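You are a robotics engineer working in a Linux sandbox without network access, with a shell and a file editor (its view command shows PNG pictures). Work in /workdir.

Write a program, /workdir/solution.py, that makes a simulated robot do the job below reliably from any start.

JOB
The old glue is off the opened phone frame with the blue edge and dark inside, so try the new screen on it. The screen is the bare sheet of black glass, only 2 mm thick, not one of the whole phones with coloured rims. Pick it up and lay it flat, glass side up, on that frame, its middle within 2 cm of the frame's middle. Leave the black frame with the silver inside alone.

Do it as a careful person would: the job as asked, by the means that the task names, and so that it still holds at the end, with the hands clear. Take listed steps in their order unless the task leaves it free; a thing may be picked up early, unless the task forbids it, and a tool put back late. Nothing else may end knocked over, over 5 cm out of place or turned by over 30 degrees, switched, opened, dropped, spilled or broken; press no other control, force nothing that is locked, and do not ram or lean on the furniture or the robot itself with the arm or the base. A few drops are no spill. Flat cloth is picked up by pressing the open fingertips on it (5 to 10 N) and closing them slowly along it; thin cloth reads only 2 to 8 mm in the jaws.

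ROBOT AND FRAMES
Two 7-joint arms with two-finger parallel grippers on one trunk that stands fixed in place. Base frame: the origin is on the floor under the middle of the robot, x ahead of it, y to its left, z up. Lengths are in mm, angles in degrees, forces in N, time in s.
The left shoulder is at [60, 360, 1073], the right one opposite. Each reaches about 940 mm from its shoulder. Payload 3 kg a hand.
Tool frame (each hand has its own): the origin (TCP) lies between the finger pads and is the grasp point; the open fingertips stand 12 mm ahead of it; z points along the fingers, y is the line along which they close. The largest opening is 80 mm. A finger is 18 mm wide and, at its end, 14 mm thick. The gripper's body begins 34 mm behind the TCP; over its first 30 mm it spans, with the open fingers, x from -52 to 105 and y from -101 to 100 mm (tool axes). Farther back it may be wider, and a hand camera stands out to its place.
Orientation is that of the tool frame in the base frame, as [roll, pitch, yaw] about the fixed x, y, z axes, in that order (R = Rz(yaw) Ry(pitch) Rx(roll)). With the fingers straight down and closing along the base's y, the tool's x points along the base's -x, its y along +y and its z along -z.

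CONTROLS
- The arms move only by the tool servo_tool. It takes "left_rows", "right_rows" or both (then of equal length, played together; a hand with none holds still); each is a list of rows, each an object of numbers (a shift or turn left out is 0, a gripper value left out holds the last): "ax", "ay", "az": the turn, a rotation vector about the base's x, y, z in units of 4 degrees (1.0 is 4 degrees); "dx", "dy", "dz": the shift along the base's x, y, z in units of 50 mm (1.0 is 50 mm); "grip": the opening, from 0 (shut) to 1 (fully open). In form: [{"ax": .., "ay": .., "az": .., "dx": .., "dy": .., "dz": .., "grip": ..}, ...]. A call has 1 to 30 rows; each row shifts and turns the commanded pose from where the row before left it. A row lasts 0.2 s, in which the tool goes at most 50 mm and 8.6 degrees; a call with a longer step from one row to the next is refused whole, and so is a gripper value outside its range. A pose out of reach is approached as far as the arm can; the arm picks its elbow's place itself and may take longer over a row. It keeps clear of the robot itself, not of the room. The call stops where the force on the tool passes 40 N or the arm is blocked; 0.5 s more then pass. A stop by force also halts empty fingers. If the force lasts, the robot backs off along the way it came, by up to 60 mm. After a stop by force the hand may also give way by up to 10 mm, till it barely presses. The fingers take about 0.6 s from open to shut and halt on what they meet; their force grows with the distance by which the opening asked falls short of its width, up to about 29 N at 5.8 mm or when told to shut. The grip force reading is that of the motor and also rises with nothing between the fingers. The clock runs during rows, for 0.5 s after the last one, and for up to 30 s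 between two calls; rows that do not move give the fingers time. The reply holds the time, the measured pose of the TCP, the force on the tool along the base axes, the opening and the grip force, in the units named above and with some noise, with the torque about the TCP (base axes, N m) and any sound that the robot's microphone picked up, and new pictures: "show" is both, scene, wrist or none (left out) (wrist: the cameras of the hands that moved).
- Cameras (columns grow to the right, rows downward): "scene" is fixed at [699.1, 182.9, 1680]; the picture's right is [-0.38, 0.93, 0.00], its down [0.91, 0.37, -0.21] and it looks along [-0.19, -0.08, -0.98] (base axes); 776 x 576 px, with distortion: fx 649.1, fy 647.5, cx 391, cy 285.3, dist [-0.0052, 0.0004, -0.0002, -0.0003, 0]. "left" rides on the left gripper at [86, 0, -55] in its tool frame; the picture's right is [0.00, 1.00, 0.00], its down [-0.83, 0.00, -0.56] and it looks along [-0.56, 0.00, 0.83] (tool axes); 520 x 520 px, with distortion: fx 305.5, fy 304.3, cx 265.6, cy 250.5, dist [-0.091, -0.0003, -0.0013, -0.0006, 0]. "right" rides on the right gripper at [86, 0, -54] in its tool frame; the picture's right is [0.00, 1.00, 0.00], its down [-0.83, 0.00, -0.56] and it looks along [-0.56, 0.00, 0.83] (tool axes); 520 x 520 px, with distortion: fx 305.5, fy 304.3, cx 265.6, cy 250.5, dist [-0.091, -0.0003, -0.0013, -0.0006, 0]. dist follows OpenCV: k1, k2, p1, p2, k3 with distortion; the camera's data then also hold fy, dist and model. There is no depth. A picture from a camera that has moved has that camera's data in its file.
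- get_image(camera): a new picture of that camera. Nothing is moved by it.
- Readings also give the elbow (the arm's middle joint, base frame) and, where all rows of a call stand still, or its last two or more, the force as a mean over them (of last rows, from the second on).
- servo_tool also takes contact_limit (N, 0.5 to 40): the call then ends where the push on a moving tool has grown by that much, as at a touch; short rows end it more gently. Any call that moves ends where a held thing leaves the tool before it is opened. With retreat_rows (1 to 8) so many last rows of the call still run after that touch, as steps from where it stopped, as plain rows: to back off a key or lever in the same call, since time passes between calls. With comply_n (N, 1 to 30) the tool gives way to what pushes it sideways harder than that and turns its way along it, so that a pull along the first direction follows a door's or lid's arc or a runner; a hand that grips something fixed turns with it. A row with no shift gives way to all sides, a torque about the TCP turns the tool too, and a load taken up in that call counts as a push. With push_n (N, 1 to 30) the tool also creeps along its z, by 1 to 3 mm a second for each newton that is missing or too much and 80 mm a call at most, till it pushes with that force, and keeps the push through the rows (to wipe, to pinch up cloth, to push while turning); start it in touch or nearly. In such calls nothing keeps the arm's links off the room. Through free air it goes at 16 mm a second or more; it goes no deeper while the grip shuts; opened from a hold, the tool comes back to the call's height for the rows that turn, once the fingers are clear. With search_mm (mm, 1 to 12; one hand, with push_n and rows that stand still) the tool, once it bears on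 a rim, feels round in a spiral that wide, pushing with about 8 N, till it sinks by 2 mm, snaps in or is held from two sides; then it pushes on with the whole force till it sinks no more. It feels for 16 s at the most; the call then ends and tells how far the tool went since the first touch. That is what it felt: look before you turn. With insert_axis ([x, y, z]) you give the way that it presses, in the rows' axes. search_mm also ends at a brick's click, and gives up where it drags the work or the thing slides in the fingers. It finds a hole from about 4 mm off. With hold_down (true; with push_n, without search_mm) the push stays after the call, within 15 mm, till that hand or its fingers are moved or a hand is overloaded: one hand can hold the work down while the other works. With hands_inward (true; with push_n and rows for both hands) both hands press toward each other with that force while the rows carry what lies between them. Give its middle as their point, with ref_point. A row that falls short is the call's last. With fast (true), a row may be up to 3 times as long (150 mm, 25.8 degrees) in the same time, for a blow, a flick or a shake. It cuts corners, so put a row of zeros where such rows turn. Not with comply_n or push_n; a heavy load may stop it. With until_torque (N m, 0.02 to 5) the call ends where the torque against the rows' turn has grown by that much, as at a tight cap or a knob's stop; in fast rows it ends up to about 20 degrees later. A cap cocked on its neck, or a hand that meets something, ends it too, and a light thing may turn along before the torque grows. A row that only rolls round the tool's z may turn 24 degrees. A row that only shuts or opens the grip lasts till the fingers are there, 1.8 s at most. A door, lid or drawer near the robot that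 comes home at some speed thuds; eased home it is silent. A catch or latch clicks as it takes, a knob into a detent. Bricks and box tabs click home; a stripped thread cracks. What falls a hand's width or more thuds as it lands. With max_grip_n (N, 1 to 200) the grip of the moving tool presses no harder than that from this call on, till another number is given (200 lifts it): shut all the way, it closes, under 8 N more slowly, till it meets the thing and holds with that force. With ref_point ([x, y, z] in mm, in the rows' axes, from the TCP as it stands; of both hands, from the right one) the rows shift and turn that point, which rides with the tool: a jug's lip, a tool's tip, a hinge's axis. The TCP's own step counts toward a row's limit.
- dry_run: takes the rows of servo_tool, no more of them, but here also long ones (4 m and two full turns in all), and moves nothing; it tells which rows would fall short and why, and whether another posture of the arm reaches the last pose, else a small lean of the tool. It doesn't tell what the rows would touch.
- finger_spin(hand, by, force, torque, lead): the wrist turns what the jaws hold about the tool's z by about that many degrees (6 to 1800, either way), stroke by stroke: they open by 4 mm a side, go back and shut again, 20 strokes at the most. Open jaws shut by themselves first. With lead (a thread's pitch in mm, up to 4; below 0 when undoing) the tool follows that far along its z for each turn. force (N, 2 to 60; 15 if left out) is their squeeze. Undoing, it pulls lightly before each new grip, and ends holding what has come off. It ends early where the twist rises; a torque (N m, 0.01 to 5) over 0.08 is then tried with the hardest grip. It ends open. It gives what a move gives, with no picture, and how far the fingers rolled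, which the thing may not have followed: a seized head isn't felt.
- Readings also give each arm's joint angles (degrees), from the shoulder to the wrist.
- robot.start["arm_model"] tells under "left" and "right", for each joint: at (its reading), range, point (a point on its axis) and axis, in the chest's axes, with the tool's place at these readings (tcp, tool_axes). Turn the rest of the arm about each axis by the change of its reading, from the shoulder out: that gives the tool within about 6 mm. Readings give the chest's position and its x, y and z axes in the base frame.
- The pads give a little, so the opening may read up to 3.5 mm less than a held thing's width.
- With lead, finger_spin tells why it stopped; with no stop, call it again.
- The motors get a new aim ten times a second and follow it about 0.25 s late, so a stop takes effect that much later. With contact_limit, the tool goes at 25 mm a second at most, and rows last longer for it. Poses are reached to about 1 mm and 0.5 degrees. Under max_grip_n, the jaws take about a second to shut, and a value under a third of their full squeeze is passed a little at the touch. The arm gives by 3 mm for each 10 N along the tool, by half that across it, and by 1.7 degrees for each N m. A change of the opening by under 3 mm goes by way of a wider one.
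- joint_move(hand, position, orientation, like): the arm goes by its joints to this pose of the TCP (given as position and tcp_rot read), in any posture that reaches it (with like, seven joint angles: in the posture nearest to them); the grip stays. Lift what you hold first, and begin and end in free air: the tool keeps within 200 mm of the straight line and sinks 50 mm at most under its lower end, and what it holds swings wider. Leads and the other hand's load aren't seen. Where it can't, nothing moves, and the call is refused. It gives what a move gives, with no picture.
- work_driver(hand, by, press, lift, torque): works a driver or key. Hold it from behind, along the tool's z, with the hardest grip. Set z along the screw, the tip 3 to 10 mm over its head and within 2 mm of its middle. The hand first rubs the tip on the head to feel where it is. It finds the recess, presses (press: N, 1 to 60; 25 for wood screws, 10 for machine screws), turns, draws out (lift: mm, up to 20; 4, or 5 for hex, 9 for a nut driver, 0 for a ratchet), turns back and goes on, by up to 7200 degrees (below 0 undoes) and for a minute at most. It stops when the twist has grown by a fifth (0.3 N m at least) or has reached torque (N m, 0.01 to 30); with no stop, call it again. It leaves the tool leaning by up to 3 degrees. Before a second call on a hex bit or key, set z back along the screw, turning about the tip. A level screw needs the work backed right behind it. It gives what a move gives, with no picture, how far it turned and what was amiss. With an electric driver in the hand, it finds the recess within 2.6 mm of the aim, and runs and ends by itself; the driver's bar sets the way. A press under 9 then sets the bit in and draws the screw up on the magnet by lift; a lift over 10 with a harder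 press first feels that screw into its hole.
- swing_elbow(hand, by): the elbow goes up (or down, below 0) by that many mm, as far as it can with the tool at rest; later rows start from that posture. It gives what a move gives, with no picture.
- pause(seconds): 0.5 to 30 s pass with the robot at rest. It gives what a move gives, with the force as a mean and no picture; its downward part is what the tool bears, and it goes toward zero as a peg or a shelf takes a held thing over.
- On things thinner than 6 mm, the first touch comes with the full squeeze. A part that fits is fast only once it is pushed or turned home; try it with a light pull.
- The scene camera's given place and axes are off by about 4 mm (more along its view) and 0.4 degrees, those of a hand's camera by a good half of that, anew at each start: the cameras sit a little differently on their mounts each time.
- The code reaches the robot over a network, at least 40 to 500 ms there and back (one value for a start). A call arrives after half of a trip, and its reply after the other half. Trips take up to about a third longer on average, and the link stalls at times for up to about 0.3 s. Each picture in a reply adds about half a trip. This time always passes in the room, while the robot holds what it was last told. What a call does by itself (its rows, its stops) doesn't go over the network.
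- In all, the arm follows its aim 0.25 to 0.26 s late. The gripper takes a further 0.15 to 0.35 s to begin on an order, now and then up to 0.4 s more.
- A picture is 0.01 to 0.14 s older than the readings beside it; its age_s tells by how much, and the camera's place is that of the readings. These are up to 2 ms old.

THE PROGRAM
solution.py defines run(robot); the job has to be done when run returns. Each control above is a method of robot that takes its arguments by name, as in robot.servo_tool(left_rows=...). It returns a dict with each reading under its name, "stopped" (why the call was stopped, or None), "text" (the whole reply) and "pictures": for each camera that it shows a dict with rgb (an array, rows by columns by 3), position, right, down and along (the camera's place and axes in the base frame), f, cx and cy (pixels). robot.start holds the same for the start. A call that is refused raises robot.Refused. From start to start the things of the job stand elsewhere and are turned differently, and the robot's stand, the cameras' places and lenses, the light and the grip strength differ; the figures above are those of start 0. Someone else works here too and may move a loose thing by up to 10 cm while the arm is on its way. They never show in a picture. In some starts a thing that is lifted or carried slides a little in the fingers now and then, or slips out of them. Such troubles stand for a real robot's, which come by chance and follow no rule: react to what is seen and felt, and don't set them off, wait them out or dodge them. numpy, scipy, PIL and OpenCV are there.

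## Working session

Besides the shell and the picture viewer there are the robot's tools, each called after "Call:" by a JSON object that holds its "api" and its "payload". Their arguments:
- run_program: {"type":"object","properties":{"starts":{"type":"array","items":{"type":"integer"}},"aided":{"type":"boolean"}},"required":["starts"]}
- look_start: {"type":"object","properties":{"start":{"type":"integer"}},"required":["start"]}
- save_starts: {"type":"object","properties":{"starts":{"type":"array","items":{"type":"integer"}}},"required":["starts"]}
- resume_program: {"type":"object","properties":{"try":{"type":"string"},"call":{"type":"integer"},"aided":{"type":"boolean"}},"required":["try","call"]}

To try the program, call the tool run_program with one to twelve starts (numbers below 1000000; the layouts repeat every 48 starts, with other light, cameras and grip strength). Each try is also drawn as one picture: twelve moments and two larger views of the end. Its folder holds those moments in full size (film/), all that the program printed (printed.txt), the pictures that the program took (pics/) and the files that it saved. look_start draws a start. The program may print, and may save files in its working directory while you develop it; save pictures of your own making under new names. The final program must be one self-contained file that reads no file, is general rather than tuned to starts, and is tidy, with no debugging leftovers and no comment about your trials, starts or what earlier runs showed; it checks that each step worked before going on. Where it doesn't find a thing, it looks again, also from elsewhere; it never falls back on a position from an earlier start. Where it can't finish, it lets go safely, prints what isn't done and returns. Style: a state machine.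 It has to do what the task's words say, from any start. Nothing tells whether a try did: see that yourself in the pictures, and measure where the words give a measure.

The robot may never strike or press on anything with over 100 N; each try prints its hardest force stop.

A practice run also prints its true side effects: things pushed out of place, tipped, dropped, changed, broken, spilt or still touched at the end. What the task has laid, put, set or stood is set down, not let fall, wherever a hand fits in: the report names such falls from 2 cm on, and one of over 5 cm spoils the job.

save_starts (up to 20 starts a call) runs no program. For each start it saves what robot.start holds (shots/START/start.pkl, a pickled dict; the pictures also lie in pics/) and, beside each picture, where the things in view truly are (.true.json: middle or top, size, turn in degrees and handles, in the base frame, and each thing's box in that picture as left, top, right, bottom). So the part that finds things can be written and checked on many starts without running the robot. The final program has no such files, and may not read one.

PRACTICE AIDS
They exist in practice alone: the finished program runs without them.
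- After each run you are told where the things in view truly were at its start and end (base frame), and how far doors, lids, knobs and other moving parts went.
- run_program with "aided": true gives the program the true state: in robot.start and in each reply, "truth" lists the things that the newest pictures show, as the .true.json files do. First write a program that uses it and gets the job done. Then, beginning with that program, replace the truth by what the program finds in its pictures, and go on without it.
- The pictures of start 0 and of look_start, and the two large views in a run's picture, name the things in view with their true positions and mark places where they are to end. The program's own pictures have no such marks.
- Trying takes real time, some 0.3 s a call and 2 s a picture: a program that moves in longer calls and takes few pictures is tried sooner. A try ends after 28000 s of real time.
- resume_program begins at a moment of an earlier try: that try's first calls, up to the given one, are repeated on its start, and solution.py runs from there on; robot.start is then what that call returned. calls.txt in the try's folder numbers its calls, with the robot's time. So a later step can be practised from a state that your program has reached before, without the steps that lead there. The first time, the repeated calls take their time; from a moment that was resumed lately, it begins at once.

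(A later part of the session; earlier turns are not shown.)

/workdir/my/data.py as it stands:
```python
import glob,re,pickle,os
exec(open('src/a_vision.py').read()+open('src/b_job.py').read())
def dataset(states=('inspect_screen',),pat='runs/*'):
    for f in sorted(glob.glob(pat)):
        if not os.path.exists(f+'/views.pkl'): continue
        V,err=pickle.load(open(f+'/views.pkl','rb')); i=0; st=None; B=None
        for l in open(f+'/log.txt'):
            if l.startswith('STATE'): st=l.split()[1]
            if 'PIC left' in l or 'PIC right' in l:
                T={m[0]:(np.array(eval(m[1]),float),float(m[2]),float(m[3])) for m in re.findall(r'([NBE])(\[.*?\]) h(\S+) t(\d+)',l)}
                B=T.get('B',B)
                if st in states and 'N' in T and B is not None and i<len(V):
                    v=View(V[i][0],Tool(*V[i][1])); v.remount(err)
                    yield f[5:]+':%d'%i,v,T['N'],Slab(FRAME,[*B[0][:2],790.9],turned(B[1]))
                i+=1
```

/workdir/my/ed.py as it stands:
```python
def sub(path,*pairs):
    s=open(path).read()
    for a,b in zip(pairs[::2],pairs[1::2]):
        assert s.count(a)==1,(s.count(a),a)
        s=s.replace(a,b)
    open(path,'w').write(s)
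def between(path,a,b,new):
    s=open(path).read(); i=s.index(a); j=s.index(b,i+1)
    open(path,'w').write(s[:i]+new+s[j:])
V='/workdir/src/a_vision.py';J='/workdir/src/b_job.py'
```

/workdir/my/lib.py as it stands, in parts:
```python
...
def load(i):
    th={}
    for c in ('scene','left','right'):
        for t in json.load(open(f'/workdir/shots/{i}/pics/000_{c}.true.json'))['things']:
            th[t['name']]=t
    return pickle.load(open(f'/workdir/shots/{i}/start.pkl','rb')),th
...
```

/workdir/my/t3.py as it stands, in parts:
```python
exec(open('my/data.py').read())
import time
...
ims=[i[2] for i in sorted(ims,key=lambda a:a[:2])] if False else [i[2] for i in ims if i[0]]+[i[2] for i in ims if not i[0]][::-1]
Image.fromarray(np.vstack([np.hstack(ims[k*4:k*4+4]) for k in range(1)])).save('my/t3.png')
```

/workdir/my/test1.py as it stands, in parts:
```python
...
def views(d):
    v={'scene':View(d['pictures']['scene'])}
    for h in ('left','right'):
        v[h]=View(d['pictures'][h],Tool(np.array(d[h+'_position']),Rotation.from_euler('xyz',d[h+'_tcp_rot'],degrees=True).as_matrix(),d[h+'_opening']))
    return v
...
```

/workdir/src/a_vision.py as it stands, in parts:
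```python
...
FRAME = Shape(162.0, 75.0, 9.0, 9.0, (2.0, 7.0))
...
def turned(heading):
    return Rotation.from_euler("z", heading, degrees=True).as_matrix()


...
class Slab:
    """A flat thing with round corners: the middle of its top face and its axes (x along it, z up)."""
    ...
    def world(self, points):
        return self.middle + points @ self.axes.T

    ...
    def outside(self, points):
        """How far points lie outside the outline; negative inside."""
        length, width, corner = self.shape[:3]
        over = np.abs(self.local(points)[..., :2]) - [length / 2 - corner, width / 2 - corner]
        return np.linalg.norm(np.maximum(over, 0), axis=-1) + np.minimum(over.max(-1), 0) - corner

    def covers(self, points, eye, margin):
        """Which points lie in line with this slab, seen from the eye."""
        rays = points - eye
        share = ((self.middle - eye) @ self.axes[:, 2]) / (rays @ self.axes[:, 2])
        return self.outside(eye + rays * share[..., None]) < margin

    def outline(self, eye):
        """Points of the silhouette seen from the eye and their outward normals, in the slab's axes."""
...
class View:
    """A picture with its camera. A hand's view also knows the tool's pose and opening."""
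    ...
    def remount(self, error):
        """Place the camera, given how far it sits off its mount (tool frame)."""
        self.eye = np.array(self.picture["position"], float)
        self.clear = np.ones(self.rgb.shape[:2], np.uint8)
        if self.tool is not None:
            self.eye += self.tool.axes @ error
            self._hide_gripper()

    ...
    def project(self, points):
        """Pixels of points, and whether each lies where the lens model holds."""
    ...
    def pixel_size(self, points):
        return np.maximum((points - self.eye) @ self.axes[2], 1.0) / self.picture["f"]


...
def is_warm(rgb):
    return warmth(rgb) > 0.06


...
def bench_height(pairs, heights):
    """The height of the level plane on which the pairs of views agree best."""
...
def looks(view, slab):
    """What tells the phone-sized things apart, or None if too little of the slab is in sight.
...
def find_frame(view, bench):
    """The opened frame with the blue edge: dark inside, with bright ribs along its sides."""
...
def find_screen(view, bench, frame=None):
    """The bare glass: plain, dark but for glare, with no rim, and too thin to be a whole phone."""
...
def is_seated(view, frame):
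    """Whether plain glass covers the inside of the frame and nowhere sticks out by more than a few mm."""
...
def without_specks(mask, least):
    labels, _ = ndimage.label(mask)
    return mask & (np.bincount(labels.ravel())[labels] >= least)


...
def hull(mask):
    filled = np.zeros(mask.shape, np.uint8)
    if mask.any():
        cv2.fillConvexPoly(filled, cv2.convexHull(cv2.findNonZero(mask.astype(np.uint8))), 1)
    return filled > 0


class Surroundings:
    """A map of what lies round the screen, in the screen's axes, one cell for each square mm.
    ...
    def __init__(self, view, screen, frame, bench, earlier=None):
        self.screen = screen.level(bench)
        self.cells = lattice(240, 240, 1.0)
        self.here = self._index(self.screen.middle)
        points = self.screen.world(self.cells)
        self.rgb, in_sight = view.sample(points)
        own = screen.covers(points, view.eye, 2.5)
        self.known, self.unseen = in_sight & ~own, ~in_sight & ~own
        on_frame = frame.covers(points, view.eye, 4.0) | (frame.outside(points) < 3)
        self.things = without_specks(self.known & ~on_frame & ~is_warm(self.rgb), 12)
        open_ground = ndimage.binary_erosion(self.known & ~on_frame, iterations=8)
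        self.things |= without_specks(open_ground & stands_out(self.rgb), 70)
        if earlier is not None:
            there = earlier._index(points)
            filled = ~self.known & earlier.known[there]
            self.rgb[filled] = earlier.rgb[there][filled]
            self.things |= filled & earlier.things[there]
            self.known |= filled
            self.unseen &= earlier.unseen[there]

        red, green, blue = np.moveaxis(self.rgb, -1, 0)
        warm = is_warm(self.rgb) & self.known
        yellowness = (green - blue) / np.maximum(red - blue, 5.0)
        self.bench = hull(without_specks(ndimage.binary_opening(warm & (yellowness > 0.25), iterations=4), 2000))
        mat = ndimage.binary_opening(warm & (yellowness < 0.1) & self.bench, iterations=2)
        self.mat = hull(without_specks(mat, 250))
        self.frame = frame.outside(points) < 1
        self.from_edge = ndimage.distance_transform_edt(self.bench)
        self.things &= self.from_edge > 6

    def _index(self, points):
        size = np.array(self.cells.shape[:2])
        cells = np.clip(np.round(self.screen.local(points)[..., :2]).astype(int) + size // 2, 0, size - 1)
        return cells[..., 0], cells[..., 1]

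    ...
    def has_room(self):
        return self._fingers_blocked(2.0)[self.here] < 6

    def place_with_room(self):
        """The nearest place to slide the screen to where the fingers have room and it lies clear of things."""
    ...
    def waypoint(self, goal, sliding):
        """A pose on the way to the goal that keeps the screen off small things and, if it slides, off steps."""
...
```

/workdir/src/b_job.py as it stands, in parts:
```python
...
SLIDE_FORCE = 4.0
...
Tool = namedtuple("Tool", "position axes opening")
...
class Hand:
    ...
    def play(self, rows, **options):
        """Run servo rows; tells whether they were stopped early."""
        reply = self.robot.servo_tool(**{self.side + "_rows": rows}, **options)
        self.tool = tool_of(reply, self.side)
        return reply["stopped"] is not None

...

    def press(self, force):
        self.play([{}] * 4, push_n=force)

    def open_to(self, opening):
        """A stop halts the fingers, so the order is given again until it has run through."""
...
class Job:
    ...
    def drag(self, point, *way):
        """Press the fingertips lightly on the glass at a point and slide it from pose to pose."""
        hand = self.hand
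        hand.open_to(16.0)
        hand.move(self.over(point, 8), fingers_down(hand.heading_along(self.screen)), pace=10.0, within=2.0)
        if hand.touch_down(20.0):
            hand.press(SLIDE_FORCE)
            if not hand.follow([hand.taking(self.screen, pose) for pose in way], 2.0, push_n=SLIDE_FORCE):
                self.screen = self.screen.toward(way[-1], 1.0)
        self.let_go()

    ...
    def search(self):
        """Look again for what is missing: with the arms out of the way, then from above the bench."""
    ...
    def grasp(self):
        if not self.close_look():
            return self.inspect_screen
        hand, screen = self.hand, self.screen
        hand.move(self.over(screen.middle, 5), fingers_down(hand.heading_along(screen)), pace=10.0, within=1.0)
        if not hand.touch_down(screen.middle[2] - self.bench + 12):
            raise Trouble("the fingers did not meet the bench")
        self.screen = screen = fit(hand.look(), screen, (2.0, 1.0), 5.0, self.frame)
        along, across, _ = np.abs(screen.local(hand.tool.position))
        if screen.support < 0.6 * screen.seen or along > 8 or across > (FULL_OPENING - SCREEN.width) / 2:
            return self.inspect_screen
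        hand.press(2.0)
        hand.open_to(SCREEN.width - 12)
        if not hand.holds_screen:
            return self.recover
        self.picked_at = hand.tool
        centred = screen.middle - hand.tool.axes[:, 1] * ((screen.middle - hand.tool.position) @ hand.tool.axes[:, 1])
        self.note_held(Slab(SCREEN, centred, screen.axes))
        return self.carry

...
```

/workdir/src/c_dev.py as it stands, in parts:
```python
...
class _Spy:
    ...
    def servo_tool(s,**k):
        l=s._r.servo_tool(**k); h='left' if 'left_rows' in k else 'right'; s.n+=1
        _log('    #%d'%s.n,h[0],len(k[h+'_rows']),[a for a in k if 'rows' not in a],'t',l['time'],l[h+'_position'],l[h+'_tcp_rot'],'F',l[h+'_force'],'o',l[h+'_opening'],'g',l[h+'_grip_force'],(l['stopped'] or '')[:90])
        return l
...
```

```bash
cd /workdir && for s in 27 7 20; do echo == $s; grep -B2 -A2 "40 N\|left the tool" runs/011_start$s/log.txt | grep "#" | sed 's/the force on the tool//; s/(left hand)//' | cut -c1-185; done; awk '/STATE grasp/{n++} n==2' runs/011_start20/log.txt | head -14 | cut -c1-200
```

```text
== 27
    #70 l 4 ['push_n'] t 128.4 [613.6, 208.0, 792.5] [179.8, 0.0, -174.8] F [0.6, -0.8, 2.6] o 79.8 g 0.0 
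    #71 l 2 ['max_grip_n'] t 129.5 [613.3, 207.9, 792.3] [180.0, 0.0, -174.8] F [-0.4, -0.4, 0.9] o 71.1 g 1.4 stopped in row 1 :  passed its limit at 40 N (the readings
    #72 l 2 ['max_grip_n'] t 131.3 [613.7, 207.8, 792.3] [180.0, 0.0, -174.8] F [-0.2, 0.0, -0.4] o 70.3 g 17.8 
== 7
    #20 l 4 ['push_n'] t 44.6 [667.4, 269.4, 792.4] [-180.0, -0.2, -135.6] F [-0.7, 0.3, 1.8] o 79.8 g 0.1 
    #21 l 2 ['max_grip_n'] t 45.7 [667.0, 269.9, 792.2] [-180.0, -0.1, -135.6] F [0.3, -0.2, 1.1] o 72.0 g 0.1 stopped in row 1 :  passed its limit at 40 N (the readings
    #22 l 2 ['max_grip_n'] t 47.2 [667.0, 269.9, 792.2] [-180.0, -0.1, -135.6] F [-0.6, 0.7, 0.0] o 70.3 g 17.2 stopped in row 2 : the held thing left the tool; the commanded pose is no
    #23 l 2 ['max_grip_n'] t 48.1 [667.0, 269.9, 792.2] [-180.0, -0.1, -135.6] F [0.1, -0.5, 0.3] o 70.3 g 17.2 
    #86 l 4 ['push_n'] t 158.4 [643.0, 249.6, 792.3] [180.0, -0.1, -179.3] F [1.0, 0.0, 2.7] o 80.0 g 0.0 
    #87 l 2 ['max_grip_n'] t 159.8 [642.5, 249.5, 792.3] [-180.0, 0.0, -179.3] F [0.7, 0.1, 0.9] o 70.5 g 16.7 stopped in row 1 :  passed its limit at 40 N (the readings
    #88 l 2 ['max_grip_n'] t 160.7 [642.6, 249.5, 792.4] [-180.0, 0.0, -179.3] F [0.0, 1.0, -0.2] o 70.5 g 16.6 
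== 20
    #27 l 4 ['push_n'] t 67.1 [529.0, 192.5, 792.2] [180.0, -0.2, -134.0] F [-0.3, 0.0, 2.4] o 80.0 g 0.0 
    #28 l 2 ['max_grip_n'] t 68.3 [529.4, 192.6, 793.8] [179.8, -0.1, -134.0] F [0.4, -0.3, 4.5] o 73.0 g 0.7 stopped in row 1 :  passed its limit at 40 N (the readings
    #29 l 2 ['max_grip_n'] t 70.8 [529.2, 192.7, 794.1] [-180.0, -0.2, -133.9] F [-1.0, -0.6, 5.2] o 59.6 g 0.1 
    #39 l 4 ['push_n'] t 88.7 [526.1, 195.4, 792.4] [-179.9, 0.3, -133.3] F [-0.8, -0.3, 3.0] o 79.8 g 0.1 
    #40 l 2 ['max_grip_n'] t 90.5 [525.3, 196.5, 792.4] [179.8, -0.1, -133.7] F [0.2, -0.4, 0.3] o 79.8 g 0.1 stopped in row 1 :  passed its limit at 40 N (the readings
    #41 l 2 ['max_grip_n'] t 92.5 [525.1, 196.2, 792.4] [179.8, 0.0, -133.7] F [-0.5, 0.1, -0.5] o 70.3 g 16.0 
STATE grasp
    #22 l 5 [] t 59.1 [528.3, 192.6, 818.0] [179.9, -0.2, -134.0] F [-0.9, 0.2, 0.1] o 80.0 g 0.0 
  PIC left  N[527, 192, 781] h46 t0 B[692, 83, 786] h12 t0
    #23 l 2 [] t 60.8 [527.3, 193.1, 798.4] [-180.0, 0.3, -133.5] F [0.1, -0.2, 0.4] o 80.0 g 0.0 
    #24 l 1 [] t 61.8 [528.6, 191.4, 798.1] [-180.0, 0.3, -133.5] F [0.1, 0.0, 0.2] o 80.0 g 0.2 
    #25 l 1 [] t 62.8 [529.0, 192.8, 799.4] [179.9, -0.2, -134.0] F [-0.1, 0.3, -0.5] o 80.0 g 0.1 
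    #26 l 11 ['contact_limit'] t 65.0 [528.9, 192.6, 792.3] [179.9, -0.2, -134.0] F [0.6, -0.4, -0.7] o 80.0 g 0.0 stopped in row 7 (left hand): the force on the tool changed by as much as was asked; 
  PIC left  N[527, 192, 781] h46 t0 B[692, 83, 786] h12 t0
    #27 l 4 ['push_n'] t 67.1 [529.0, 192.5, 792.2] [180.0, -0.2, -134.0] F [-0.3, 0.0, 2.4] o 80.0 g 0.0 
    #28 l 2 ['max_grip_n'] t 68.3 [529.4, 192.6, 793.8] [179.8, -0.1, -134.0] F [0.4, -0.3, 4.5] o 73.0 g 0.7 stopped in row 1 (left hand): the force on the tool passed its limit at 40 N (the readings
    #29 l 2 ['max_grip_n'] t 70.8 [529.2, 192.7, 794.1] [-180.0, -0.2, -133.9] F [-1.0, -0.6, 5.2] o 59.6 g 0.1 
  = bench 779.8681612803036 S [528.2, 192.5, 781.3] h46.2 t0.6 seen0.91 sup0.86 F [691.5, 82.7, 790.9] h12.1 t0.0 seen1.00 sup1.00 cam [3.0, 0.0, -0.4] way [[637.0, 107.0, 12.0], [692.0, 83.0, 12.0]]
STATE recover
    #30 l 4 [] t 72.4 [530.0, 192.8, 803.6] [-179.9, -0.2, -133.9] F [0.3, 0.5, 0.1] o 59.3 g 0.0 
```

```bash
cd /workdir && grep -n "" runs/011_start20/calls.txt | grep " 65\.\| 67\.1" ; cat > solution.py <<'E'
def run(robot):
    def s(rows,**k):
        return robot.servo_tool(left_rows=rows,**k)
    def f(l): return '%.1f/%.1f%s'%(l['left_position'][2]-792,l['left_force'][2],'!'+l['stopped'][64:75] if l['stopped'] and 'asked' not in l['stopped'] else '')
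    def touch():
        s([{'dz':.05}]*2); return s([{'dz':-.03}]*8,contact_limit=3)
    for step in (.3,.3,.5,.5,.8,.8,1.2,1.2):
        out=[f(touch())]
        for i in range(5): out.append(f(s([{'dz':step/50},{},{}])))
        print(step,*out)
    for step in (.5,.5,1.):
        out=[f(touch()),f(s([{}]*4,push_n=2))]
        for i in range(5): out.append(f(s([{'dz':step/50},{},{}])))
        print('pressed',step,*out)
    out=[]
    for i in range(12):
        touch(); l=s([{'grip':59/80},{}],max_grip_n=20); out.append('%.1f:'%l['left_opening']+f(l))
        l=s([{'grip':1},{}],max_grip_n=20)
        if l['stopped']: out.append('open '+f(l)); s([{'grip':1},{}])
    print('nopress',*out)
    s([{'dz':.3}]*3)
E
```

```text
33:33 65.0 s servo_tool
34:34 65.3 s get_image
35:35 67.1 s servo_tool
```

Call:
{"api": "resume_program", "payload": {"try": "007_start17", "call": 71}}

```text
start 17: the program ran to its end; ended at 322 s after 129 calls; force stops 0; side effects: none; picture: runs/012_start17/film.png
truly, at the start (base frame, mm): new phone screen middle [625.0, 242.0, 781.0], turned -45.0 degrees; blue phone frame screen seat top [727.0, 119.0, 789.0], turned -78.0 degrees; silver precision screwdriver middle [477.0, 422.0, 786.0], turned -103.0 degrees; silver screwdriver swivel top middle [493.0, 489.0, 789.0], turned to -0.0 degrees (shut 0.0, open 360.0); screen glue tube middle [460.0, 483.0, 790.0], turned -93.0 degrees; cleaning toothbrush middle [573.0, 386.0, 786.0], turned -11.0 degrees; dirty cleaning rag middle [562.0, 482.0, 782.0], its own corners [[508.0, 552.0, 780.0], [545.0, 397.0, 780.0], [578.0, 404.0, 783.0], [539.0, 556.0, 781.0]], 71% lying open; pink rubber band middle [592.0, 480.0, 785.0]; vibration motor middle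 [602.0, 424.0, 782.0], turned -45.0 degrees; pink rubber band middle [590.0, 485.0, 783.0]; charging board middle [613.0, 449.0, 782.0], turned -45.0 degrees; SIM card middle [623.0, 415.0, 781.0], turned -45.0 degrees; phone back cover middle [619.0, 472.0, 781.0], turned -20.0 degrees; grey precision screwdriver middle [482.0, 289.0, 787.0], turned 170.0 degrees; grey screwdriver swivel top middle [540.0, 279.0, 789.0], turned to -0.0 degrees (shut 0.0, open 360.0); stretched orange rubber band middle [662.0, 439.0, 788.0]
truly, at the end (base frame, mm): new phone screen middle [620.0, 231.0, 782.0], turned -80.0 degrees; blue phone frame screen seat top [727.0, 119.0, 789.0], turned -78.0 degrees; grey screwdriver swivel top middle [540.0, 279.0, 789.0], turned to -0.0 degrees (shut 0.0, open 360.0); earth clip middle [735.0, 220.0, 783.0], turned 165.0 degrees; grey precision screwdriver middle [482.0, 289.0, 787.0], turned 170.0 degrees; orange rubber band middle [728.0, 334.0, 782.0]; blue phone frame middle [727.0, 119.0, 786.0], turned -78.0 degrees; cleaning toothbrush middle [573.0, 386.0, 786.0], turned -11.0 degrees; green rubber band middle [735.0, 349.0, 784.0]; orange rubber band middle [755.0, 324.0, 781.0]; work mat middle [745.0, 120.0, 781.0], turned -45.0 degrees; yellow rubber band middle [719.0, 370.0, 784.0]; pink rubber band middle [732.0, 361.0, 781.0]; SIM card middle [623.0, 415.0, 781.0], turned -45.0 degrees; steel tweezers middle [806.0, 250.0, 781.0], turned -74.0 degrees; tweezers spring leg middle [807.0, 247.0, 785.0], turned to -0.0 degrees (shut 0.0, open 3.0)
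truly, parts that move: silver screwdriver swivel top turns from 0 (shut) to 360 (open) degrees: -0 at the start, -0 to -0 on the way, -0 at the end; grey screwdriver swivel top turns from 0 (shut) to 360 (open) degrees: -0 at the start, -0 to -0 on the way, -0 at the end; tweezers spring leg turns from 0 (shut) to 3 (open) degrees: -0 at the start, -0 to -0 on the way, -0 at the end
0.3 0.4/0.0 0.3/-0.1 0.3/0.3 1.4/-0.4 1.4/-0.4 2.4/0.9
0.3 0.5/-0.2 0.5/-0.4 1.4/-1.0 1.4/-0.1 1.4/0.2 2.4/0.1
0.5 0.1/-0.7 1.4/0.2 1.3/-0.1 1.3/-0.2 1.3/0.0 2.9/-0.6
0.5 0.5/0.7 0.4/-0.1 1.4/0.5 1.3/-1.0 2.3/-0.2 3.5/0.0
0.8 0.4/-0.3 1.4/-0.5 2.3/0.2 3.5/-0.2 3.4/0.3 4.1/0.2
0.8 0.3/-0.8 0.3/0.1 1.5/0.2 2.8/-0.3 3.8/0.1 4.8/0.2
1.2 0.3/-1.2 1.4/0.1 2.4/0.1 4.3/0.5 5.4/-0.3 6.2/0.0
1.2 0.4/0.8 1.1/0.9 2.2/-1.3 3.2/-0.6 4.9/0.2 6.1/0.4
pressed 0.5 0.3/-0.7 0.3/2.9 0.3/3.5 0.3/1.2 0.3/-0.1 0.3/-0.3 1.3/0.1
pressed 0.5 0.3/0.8 0.3/3.6 0.3/-0.1 0.3/-0.1 1.4/-0.5 1.4/0.5 2.2/-0.1
pressed 1.0 0.2/0.2 0.2/2.7 0.2/1.1 0.4/-0.3 1.9/-0.7 3.1/-0.2 4.4/0.2
nopress 70.3:0.3/-1.1 70.5:0.3/0.5 70.4:0.2/0.4 70.2:0.3/0.3 70.2:0.4/0.0 70.2:0.2/-0.3 70.4:0.3/0.0 70.3:0.4/0.2 70.4:0.3/-0.1 70.3:0.2/-0.1 70.3:0.4/-0.4 70.2:0.3/-0.7
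```

```bash
cd /workdir && grep -h "contact_limit" runs/*/log.txt | sed 's/.*t [0-9.]* \[[^,]*,[^,]*, \([0-9.]*\)\].*/\1/' | sort -n | uniq -c | tr '\n' ';'; echo; grep -h "= bench" runs/*/log.txt | awk '{printf "%.1f\n",$3}' | sort -n | uniq -c | tr '\n' ';'; echo; awk '/STATE lay/{f=1} f' runs/011_start7/log.txt | cut -c1-170 | head -14;  awk '/STATE carry/{f=1} f' runs/011_start27/log.txt | cut -c1-170 | head -16
```

```text
      2 792.1;      3 792.2;     10 792.3;      7 792.4;      6 792.5;      4 792.6;      2 792.7;      3 794.3;      5 794.4;      1 795.5;      1 795.7;      2 795.8;      3 795.9;      2 796.1;      1 796.2;      1 800.7;      2 801.2;      1 801.7;      3 802.5;      3 802.6;      2 802.7;      2 802.8;      1 802.9;      1 803.3;      1 804.4;      2 804.5;      3 804.6;      1 804.7;      2 804.8;      2 804.9;
      2 776.4;      3 779.1;     10 779.6;     37 779.8;     74 779.9;      2 780.0;     11 780.2;     26 780.4;     20 780.5;     13 780.6;     27 780.9;     16 781.0;     24 781.4;      2 783.4;      2 783.6;      5 783.7;      2 784.4;     11 784.7;     18 784.8;      2 785.3;      2 785.9;     10 786.1;      2 786.6;      2 787.4;      3 787.8;      4 789.0;
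STATE lay
  PIC left  N[762, 151, 801] h12 t1 B[762, 155, 786] h12 t0 E[770, 246, 783] h65 t0
  held [-0.7, 1.0, 9.0] [-1.2, 0.3, -0.4] [762.8, 152.1, 802.0] h10.9 t1.2 seen0.69 sup0.53
    #91 l 1 [] t 165.7 [762.4, 152.9, 806.5] [178.7, 0.0, -167.9] F [0.3, 0.0, 0.5] o 70.5 g 16.8 
    #92 l 1 [] t 166.5 [761.3, 152.2, 807.3] [178.9, 0.4, -167.9] F [1.2, 0.2, -1.1] o 70.5 g 16.8 
    #93 l 1 [] t 167.2 [762.2, 151.4, 805.8] [178.8, 0.0, -168.3] F [-0.9, -0.2, -1.0] o 70.5 g 17.0 
    #94 l 8 ['contact_limit'] t 169.1 [762.4, 151.1, 801.7] [178.8, 0.0, -168.3] F [-0.3, -0.6, 1.3] o 70.5 g 16.5 stopped in row 7 (left hand): the force on the tool cha
    #95 l 2 ['max_grip_n'] t 170.7 [762.4, 151.1, 801.7] [178.8, -0.1, -168.3] F [0.4, 0.3, 0.3] o 80.1 g 0.0 
    #96 l 4 [] t 172.1 [761.5, 151.9, 812.2] [178.8, 0.0, -168.3] F [-0.2, 0.2, 0.0] o 80.1 g 0.0 
    #97 l 1 [] t 172.8 [761.6, 152.1, 830.5] [178.8, -0.1, -168.3] F [0.1, 0.0, -0.9] o 80.1 g 0.1 
  = bench 780.8526929821294 S [762.9, 152.4, 792.7] h11.3 t0.3 seen0.00 sup0.00 F [762.4, 153.2, 791.9] h11.5 t0.0 seen1.00 sup1.00 cam [-3.2, 1.9, 3.0] way [[693.0, 189.
STATE inspect_screen
    #98 l 4 [] t 174.2 [763.1, 151.5, 845.0] [178.9, 0.0, -168.3] F [0.2, -0.5, 0.1] o 80.1 g 0.1 
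    #99 l 2 [] t 175.2 [762.2, 151.6, 890.9] [178.9, 0.0, -168.3] F [0.0, -0.2, -0.4] o 80.1 g 0.1 
STATE carry
    #73 l 4 [] t 132.7 [613.7, 207.9, 810.0] [180.0, 0.0, -174.8] F [1.1, -0.4, -0.3] o 70.3 g 17.7 
  PIC left  N[614, 208, 800] h5 t1 B[726, 119, 786] h12 t0
    still True 28 26
    #74 l 9 [] t 135.2 [726.9, 118.0, 810.7] [-179.8, 0.1, -167.8] F [0.0, -1.2, -0.3] o 70.3 g 18.5 
  = bench 781.3985411695054 S [613.7, 208.4, 783.3] h5.1 t1.0 seen0.91 sup0.87 F [727.4, 117.9, 792.4] h11.9 t0.0 seen1.00 sup1.00 cam [-1.2, 0.0, 3.4] way [[662.0, 152.0
STATE lay
  PIC left  N[727, 118, 801] h12 t1 B[726, 119, 786] h12 t0 E[735, 211, 783] h65 t0
    #75 l 1 [] t 136.1 [726.9, 117.9, 807.9] [179.9, -0.3, -167.8] F [0.4, 0.5, -0.4] o 70.3 g 18.1 
    #76 l 8 ['contact_limit'] t 137.9 [727.3, 117.6, 802.5] [179.9, -0.2, -167.8] F [0.8, -0.4, 0.1] o 70.3 g 17.5 stopped in row 6 (left hand): the force on the tool cha
    #77 l 2 ['max_grip_n'] t 139.3 [727.3, 117.6, 802.4] [179.9, -0.3, -167.8] F [0.1, 0.4, 0.6] o 80.0 g 0.1 
    #78 l 4 [] t 140.6 [727.7, 117.3, 814.6] [179.9, -0.2, -167.8] F [-0.1, 0.4, 0.3] o 80.0 g 0.0 
    #79 l 1 [] t 141.4 [727.8, 117.6, 831.7] [179.8, -0.3, -167.8] F [0.3, 0.4, -0.1] o 80.0 g 0.1 
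  = bench 781.3985411695054 S [727.4, 117.6, 793.5] h12.1 t0.8 seen0.00 sup0.00 F [727.4, 117.9, 792.4] h11.9 t0.0 seen1.00 sup1.00 cam [-1.2, 0.0, 3.4] way [[662.0, 152.
STATE inspect_screen
    #80 l 4 [] t 142.8 [727.5, 117.5, 845.7] [179.9, -0.2, -167.8] F [-0.3, -0.1, -0.1] o 80.0 g 0.1 
```

```bash
cd /workdir && python3 - <<'E'
import sys; sys.path.insert(0,'my')
from ed import *
sub(J,"        hand.press(2.0)\n","",
'''    def press(self, force):
        self.play([{}] * 4, push_n=force)

''','',
"            hand.press(SLIDE_FORCE)\n","            hand.play([{}] * 4, push_n=SLIDE_FORCE)\n")
E
cat > my/t4.py <<'E'
exec(open('my/data.py').read())
import sys
from PIL import Image
ims=[];A=None
for n,v,N,F in dataset(pat=sys.argv[1]):
    if is_seated(v,F): continue
    s=find_screen(v,779.9,F)
    if s is None or F.outside(s.middle)<-3: continue
    A=Surroundings(v,s,F,779.9,A)
    room=A.has_room(); g=F if room else A.place_with_room(); w=A.waypoint(g,not room)
    im=np.clip(A.rgb*1.2*A.known[...,None],0,255).astype(np.uint8); im[A.things^ndimage.binary_erosion(A.things)]=(0,255,0)
    for m,c in ((A.mat,(255,255,255)),(A.bench,(0,0,255))): im[m^ndimage.binary_erosion(m)]=c
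    for p,c in ((w,(255,255,0)),(g,(0,255,255))):
        q=np.stack(A._index(p.world(p.outline(v.eye)[0]))[::-1],-1).astype(np.int32); cv2.polylines(im,[cv2.convexHull(q)],True,c,1)
    for sg in (1,-1): cv2.rectangle(im,(240+40*sg,231),(240+55*sg,249),(255,0,255))
    cv2.putText(im,n+' %s'%room,(45,60),0,.55,(255,255,255),1)
    ims.append(im[20:460,20:460])
Image.fromarray(np.hstack(ims[:4])).save('my/t3.png')
E
python3 my/t4.py runs/011_start20
```

```text
(no output)
```

View /workdir/my/t3.png

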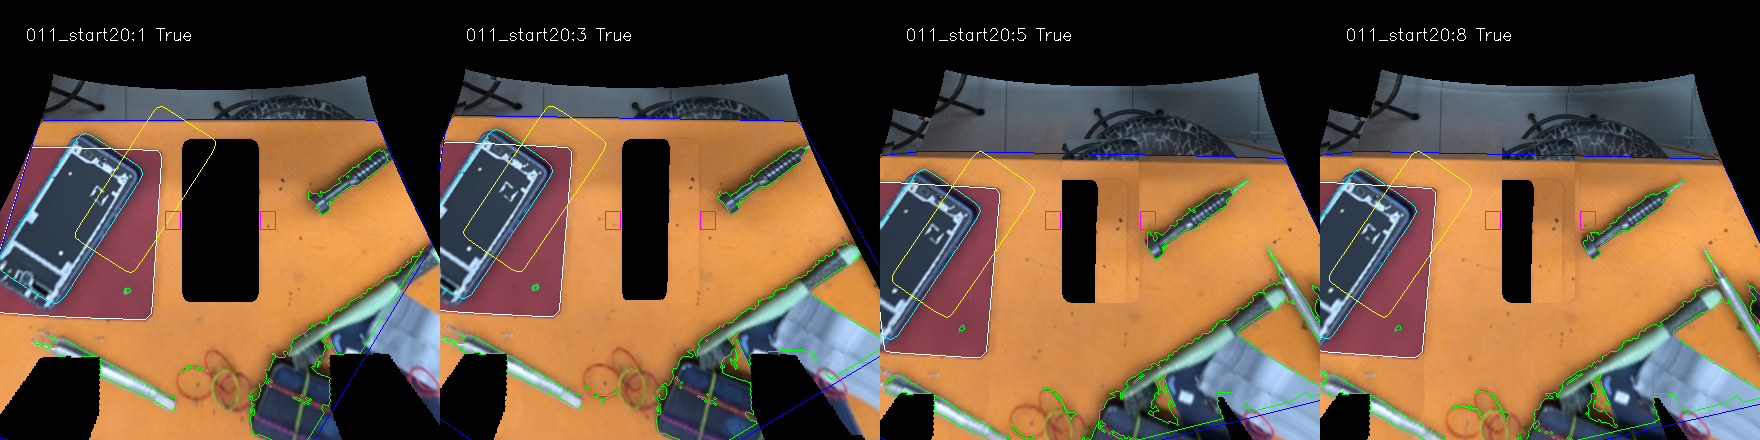

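```bash
cd /workdir && awk '/STATE make_room/{f=1} f' runs/011_start20/log.txt | head -14 | sed 's/F \[7.*cam/cam/; s/F \[6.*cam/cam/' | cut -c1-170; grep -B3 "STATE make_room" runs/011_start20/log.txt | tail -2 | cut -c1-260
```

```text
STATE make_room
    #10 l 5 [] t 29.9 [568.6, 213.8, 819.0] [-179.7, -0.4, -134.0] F [0.2, 0.1, 0.6] o 79.9 g 0.1 
  PIC left  N[565, 214, 781] h46 t0 E[700, 175, 783] h65 t0 B[692, 83, 786] h12 t0
    #11 l 2 ['max_grip_n'] t 35.2 [568.7, 213.6, 819.2] [-179.7, -0.3, -134.0] F [-0.6, -0.8, -0.2] o 15.3 g 0.1 
    #12 l 2 [] t 36.5 [565.4, 215.1, 801.2] [179.9, 0.3, -134.0] F [-0.4, 0.4, 0.1] o 15.3 g 0.0 
    #13 l 15 ['contact_limit'] t 38.9 [564.8, 214.5, 794.4] [179.9, 0.3, -134.0] F [-0.5, 0.4, -0.2] o 15.3 g 0.0 stopped in row 8 (left hand): the force on the tool chan
    #14 l 4 ['push_n'] t 40.5 [565.0, 214.4, 794.3] [-180.0, 0.2, -134.0] F [-2.0, -0.2, 3.9] o 15.3 g 0.1 
    #15 l 27 ['push_n'] t 46.7 [522.0, 191.9, 794.2] [-180.0, 0.3, -134.0] F [1.3, 0.5, 3.0] o 15.3 g 0.0 
    #16 l 4 [] t 48.3 [521.1, 192.4, 805.1] [179.9, 0.3, -134.0] F [0.1, 0.0, 0.0] o 15.3 g 0.1 
    #17 l 1 [] t 49.4 [521.6, 191.7, 831.7] [179.9, 0.3, -134.0] F [0.1, -0.4, -0.9] o 15.3 g 0.0 
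    #18 l 2 ['max_grip_n'] t 51.4 [522.4, 191.0, 832.0] [179.9, 0.3, -134.0] F [0.4, -0.6, -0.1] o 80.0 g 0.1 
  = bench 779.8681612803036 S [522.1, 190.4, 779.9] h46.0 t0.0 seen0.00 sup0.00 cam [3.0, 0.0, -0.4] way [[536.0, 195.0, 46.0], [522.0, 190.0, 46.0]]
STATE inspect_screen
    #19 l 4 [] t 53.0 [521.0, 191.3, 843.3] [179.9, 0.3, -134.0] F [-0.3, -0.1, 0.4] o 80.0 g 0.1 
  = bench 779.8681612803036 S [566.3, 213.1, 780.6] h46.0 t0.0 seen1.00 sup0.99 F [691.5, 82.7, 790.9] h12.1 t0.0 seen1.00 sup1.00 cam [3.0, 0.0, -0.4] way [[536.0, 195.0, 46.0], [522.0, 190.0, 46.0]]
STATE make_room
```

```bash
cd /workdir && grep -A1 "STATE plan" runs/011_start20/log.txt | grep bench | cut -c28-190; cat > my/t5.py <<'E'
exec(open('my/data.py').read())
from PIL import Image
V,err=pickle.load(open('runs/011_start20/views.pkl','rb'))
L=[l for a,l in zip(*(lambda x:(x,x[1:]))(open('runs/011_start20/log.txt').readlines())) if 'STATE plan' in a]
F=Slab(FRAME,[691.5,82.7,790.9],turned(12.1));A=None;ims=[]
for i,l in zip((1,3),L):
    v=View(V[i][0],Tool(*V[i][1])); v.remount(np.array(eval(re.search(r'cam (\[.*?\])',l)[1])))
    s=find_screen(v,779.868,F); A=Surroundings(v,s,F,779.868,A); print(s.middle,A.has_room(),A.place_with_room().middle)
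    im=np.clip(A.rgb*1.2*A.known[...,None],0,255).astype(np.uint8); im[A.things]=(0,255,0)
    for m,c in ((A.mat,(255,255,255)),(A.bench,(0,0,255))): im[m^ndimage.binary_erosion(m)]=c
    ims.append(im)
Image.fromarray(np.hstack(ims)).save('my/t3.png')
E
python3 my/t5.py
```

```text
 S [586.6, 190.4, 780.4] h45.0 t0.0 seen1.00 sup1.00 F [691.5, 82.7, 790.9] h12.1 t0.0 seen1.00 sup1.00 cam [3.2, 0.0, -0.7] way [[618.0, 116.0, 12.0], [692.0, 83.
 S [566.3, 213.1, 780.6] h46.0 t0.0 seen1.00 sup0.99 F [691.5, 82.7, 790.9] h12.1 t0.0 seen1.00 sup1.00 cam [3.0, 0.0, -0.4] way [[536.0, 195.0, 46.0], [522.0, 190
 S [528.7, 192.2, 780.5] h46.3 t0.0 seen1.00 sup0.97 F [691.5, 82.7, 790.9] h12.1 t0.0 seen1.00 sup1.00 cam [3.0, 0.0, -0.4] way [[637.0, 107.0, 12.0], [692.0, 83.
 S [525.6, 194.7, 780.6] h46.4 t0.0 seen1.00 sup0.98 F [691.5, 82.7, 790.9] h12.1 t0.0 seen1.00 sup1.00 cam [3.0, 0.0, -0.4] way [[636.0, 108.0, 12.0], [692.0, 83.
[586.58823722 190.38569808 780.45788543] True [585.88104725 191.09272167 779.868     ]
[566.30455241 213.15848524 780.59509564] True [566.30455241 213.15848524 779.868     ]
```

View /workdir/my/t3.png

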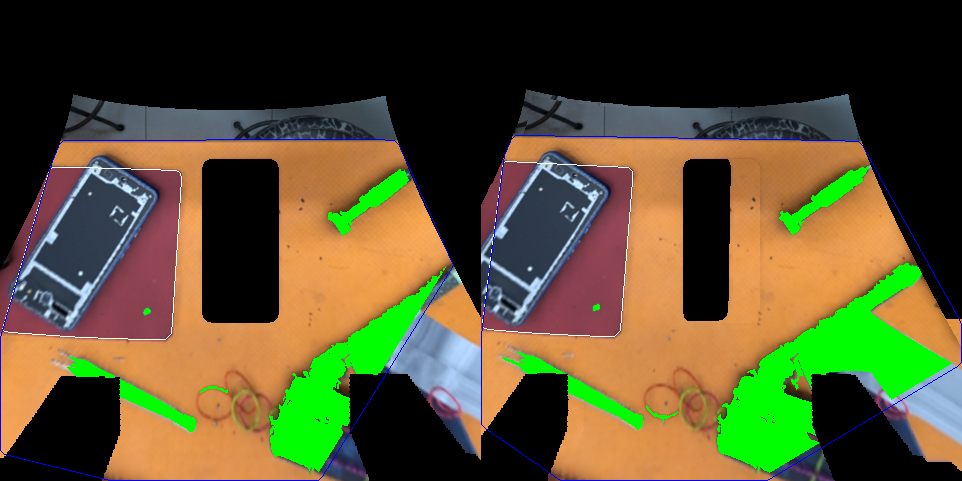

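```bash
cd /workdir && cat >> my/t5.py <<'E'
red,green,blue=np.moveaxis(A.rgb,-1,0); y=(green-blue)/np.maximum(red-blue,5)
m=ndimage.binary_opening(is_warm(A.rgb)&A.known&(y<.1)&A.bench,iterations=2); lab,n=ndimage.label(m)
print([(int((lab==k).sum()),np.round(ndimage.center_of_mass(lab==k)).tolist()) for k in range(1,n+1)])
E
python3 my/t5.py | tail -1
```

```text
[(1033, [182.0, 30.0]), (9765, [272.0, 106.0]), (28, [400.0, 396.0]), (56, [403.0, 258.0]), (13, [405.0, 407.0]), (94, [412.0, 276.0]), (169, [426.0, 306.0]), (80, [435.0, 328.0])]
```

```bash
cd /workdir && python3 - <<'E'
import sys; sys.path.insert(0,'my')
from ed import *
sub(V,'''        mat = ndimage.binary_opening(warm & (yellowness < 0.1) & self.bench, iterations=2)
        self.mat = hull(without_specks(mat, 250))
        self.frame = frame.outside(points) < 1
''','''        reddish = without_specks(ndimage.binary_opening(warm & (yellowness < 0.1) & self.bench, iterations=2), 250)
        self.mat = hull(ndimage.binary_propagation(reddish & (from_frame < 15), mask=reddish))
        self.frame = from_frame < 1
''',
'''        on_frame = frame.covers(points, view.eye, 4.0) | (frame.outside(points) < 3)
''','''        from_frame = frame.outside(points)
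        on_frame = frame.covers(points, view.eye, 4.0) | (from_frame < 3)
''')
E
cat > my/t6.py <<'E'
import sys; sys.path.insert(0,'my')
from test1 import *
from multiprocessing import Pool
def one(i):
    d,th=load(i);v=views(d); vs=[v['scene'],v['left'],v['right']]
    z=bench_height(list(itertools.combinations(vs,2)),min(d['left_position'][2],d['right_position'][2])-np.arange(30,450,5))
    f=np.array(th['blue phone frame screen seat']['top'])[:2]; s=np.array(th['new phone screen']['centre'])[:2]
    out=[]
    for w in vs:
        F,S=find_frame(w,z),find_screen(w,z)
        out+=[-1 if F is None else round(np.linalg.norm(F.middle[:2]-f)),-1 if S is None else round(np.linalg.norm(S.middle[:2]-s))]
    return i,round(z),out
if __name__=='__main__':
    cv2.setNumThreads(1)
    R=Pool(4).map(one,eval(sys.argv[1]))
    A=np.array([r[2] for r in R]); print('z',min(r[1] for r in R),max(r[1] for r in R),'found',(A>=0).sum(0),'maxerr',A.max(0))
    for r in R:
        if min(r[2][:2])<0 or max(r[2])>20: print(r)
E
nproc; time OMP_NUM_THREADS=1 OPENBLAS_NUM_THREADS=1 python3 my/t6.py "range(60)"
```

```text
2
z 776 792 found [60 60 32 59 49 55] maxerr [ 15  14   7  14   8 437]
(1, 789, [11, 12, 3, 5, -1, 400])
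(2, 785, [13, 11, 2, 9, -1, 411])
(3, 779, [2, 2, -1, 8, 3, 406])
(6, 784, [12, 11, 2, 6, 0, 407])
(8, 783, [3, 3, -1, 4, 3, 404])
(9, 784, [5, 5, -1, 1, 2, 428])
(10, 783, [5, 8, 2, 3, 4, 422])
(11, 788, [9, 9, -1, 7, 4, 418])
(12, 780, [4, 2, -1, 1, 2, 427])
(16, 787, [15, 14, -1, 2, 2, 421])
(18, 779, [10, 12, 1, 4, 3, 430])
(19, 784, [2, 4, -1, 1, 2, 413])
(22, 792, [4, 3, -1, 8, 6, 395])
(23, 787, [11, 12, -1, 7, 4, 428])
(24, 787, [8, 9, 4, 5, 4, 396])
(25, 783, [5, 8, -1, 4, 3, 394])
(26, 782, [5, 6, 1, 2, 6, 404])
(27, 789, [5, 5, 1, 4, 3, 437])
(28, 782, [6, 6, 4, 5, 1, 402])
(29, 780, [4, 2, -1, 3, -1, 402])
(30, 784, [8, 7, -1, 7, -1, 407])
(33, 786, [4, 4, 3, 14, 7, 400])
(37, 779, [6, 7, -1, 7, 0, 417])
(39, 786, [8, 6, 6, 7, -1, 397])
(40, 789, [7, 6, 2, 0, -1, 421])
(41, 783, [8, 8, -1, 10, 4, 399])
(42, 781, [4, 4, -1, 4, 8, 413])
(43, 778, [12, 10, 3, 5, -1, 414])
(44, 784, [9, 10, 3, 5, 6, 422])
(45, 785, [5, 5, 3, 3, 4, 397])
(47, 786, [10, 9, -1, 2, 3, 412])
(48, 788, [7, 8, -1, 6, 3, 412])
(49, 779, [10, 11, -1, 6, 2, 400])
(51, 784, [7, 6, -1, 6, -1, 396])
(52, 786, [4, 6, -1, 3, 3, 404])
(55, 781, [8, 7, 2, 3, 2, 404])
(56, 784, [5, 6, 2, 6, 0, 405])
(57, 784, [4, 5, -1, 8, 2, 427])
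(59, 782, [7, 8, -1, 3, 2, 417])
real	4m29.208s
user	8m14.804s
sys	0m34.493s
```

```bash
cd /workdir && cat > my/t7.py <<'E'
import sys; sys.path.insert(0,'my')
from test1 import *
from PIL import Image
ims=[]
for i in (3,9,12,27):
    d,th=load(i);w=views(d)['right']; S=find_screen(w,782.)
    if S is None: continue
    f=np.array(th['blue phone frame screen seat']['top'])
    print(i,np.round(S.middle-f),round(S.heading),round(S.seen,2),round(S.support,2),np.round(looks(w,S),2),w.pixel_size(S.middle))
    im=w.rgb.astype(np.uint8).copy()
    for p in w.project(S.world(S.outline(w.eye)[0]))[0][::4]: cv2.circle(im,tuple(int(a) for a in p),0,(0,255,0))
    ims.append(im)
Image.fromarray(np.hstack(ims[:3])).save('my/t3.png')
E
python3 my/t7.py
```

```text
3 [ 184. -198.  -15.] 45 1.0 0.66 [ 0.33  0.    0.89 -0.04 -0.03  0.  ] 1.2623636289609854
9 [ 180. -199.   -7.] 44 1.0 0.67 [ 0.32  0.    0.85 -0.1  -0.03  0.  ] 1.455261135757951
12 [ 181. -197.  -12.] 44 1.0 0.78 [ 0.35  0.    0.81 -0.06 -0.03  0.  ] 1.5423145938424914
27 [ 187. -197.  -17.] 44 1.0 0.67 [ 0.31  0.    0.83 -0.05 -0.03  0.  ] 1.5953407593289959
```

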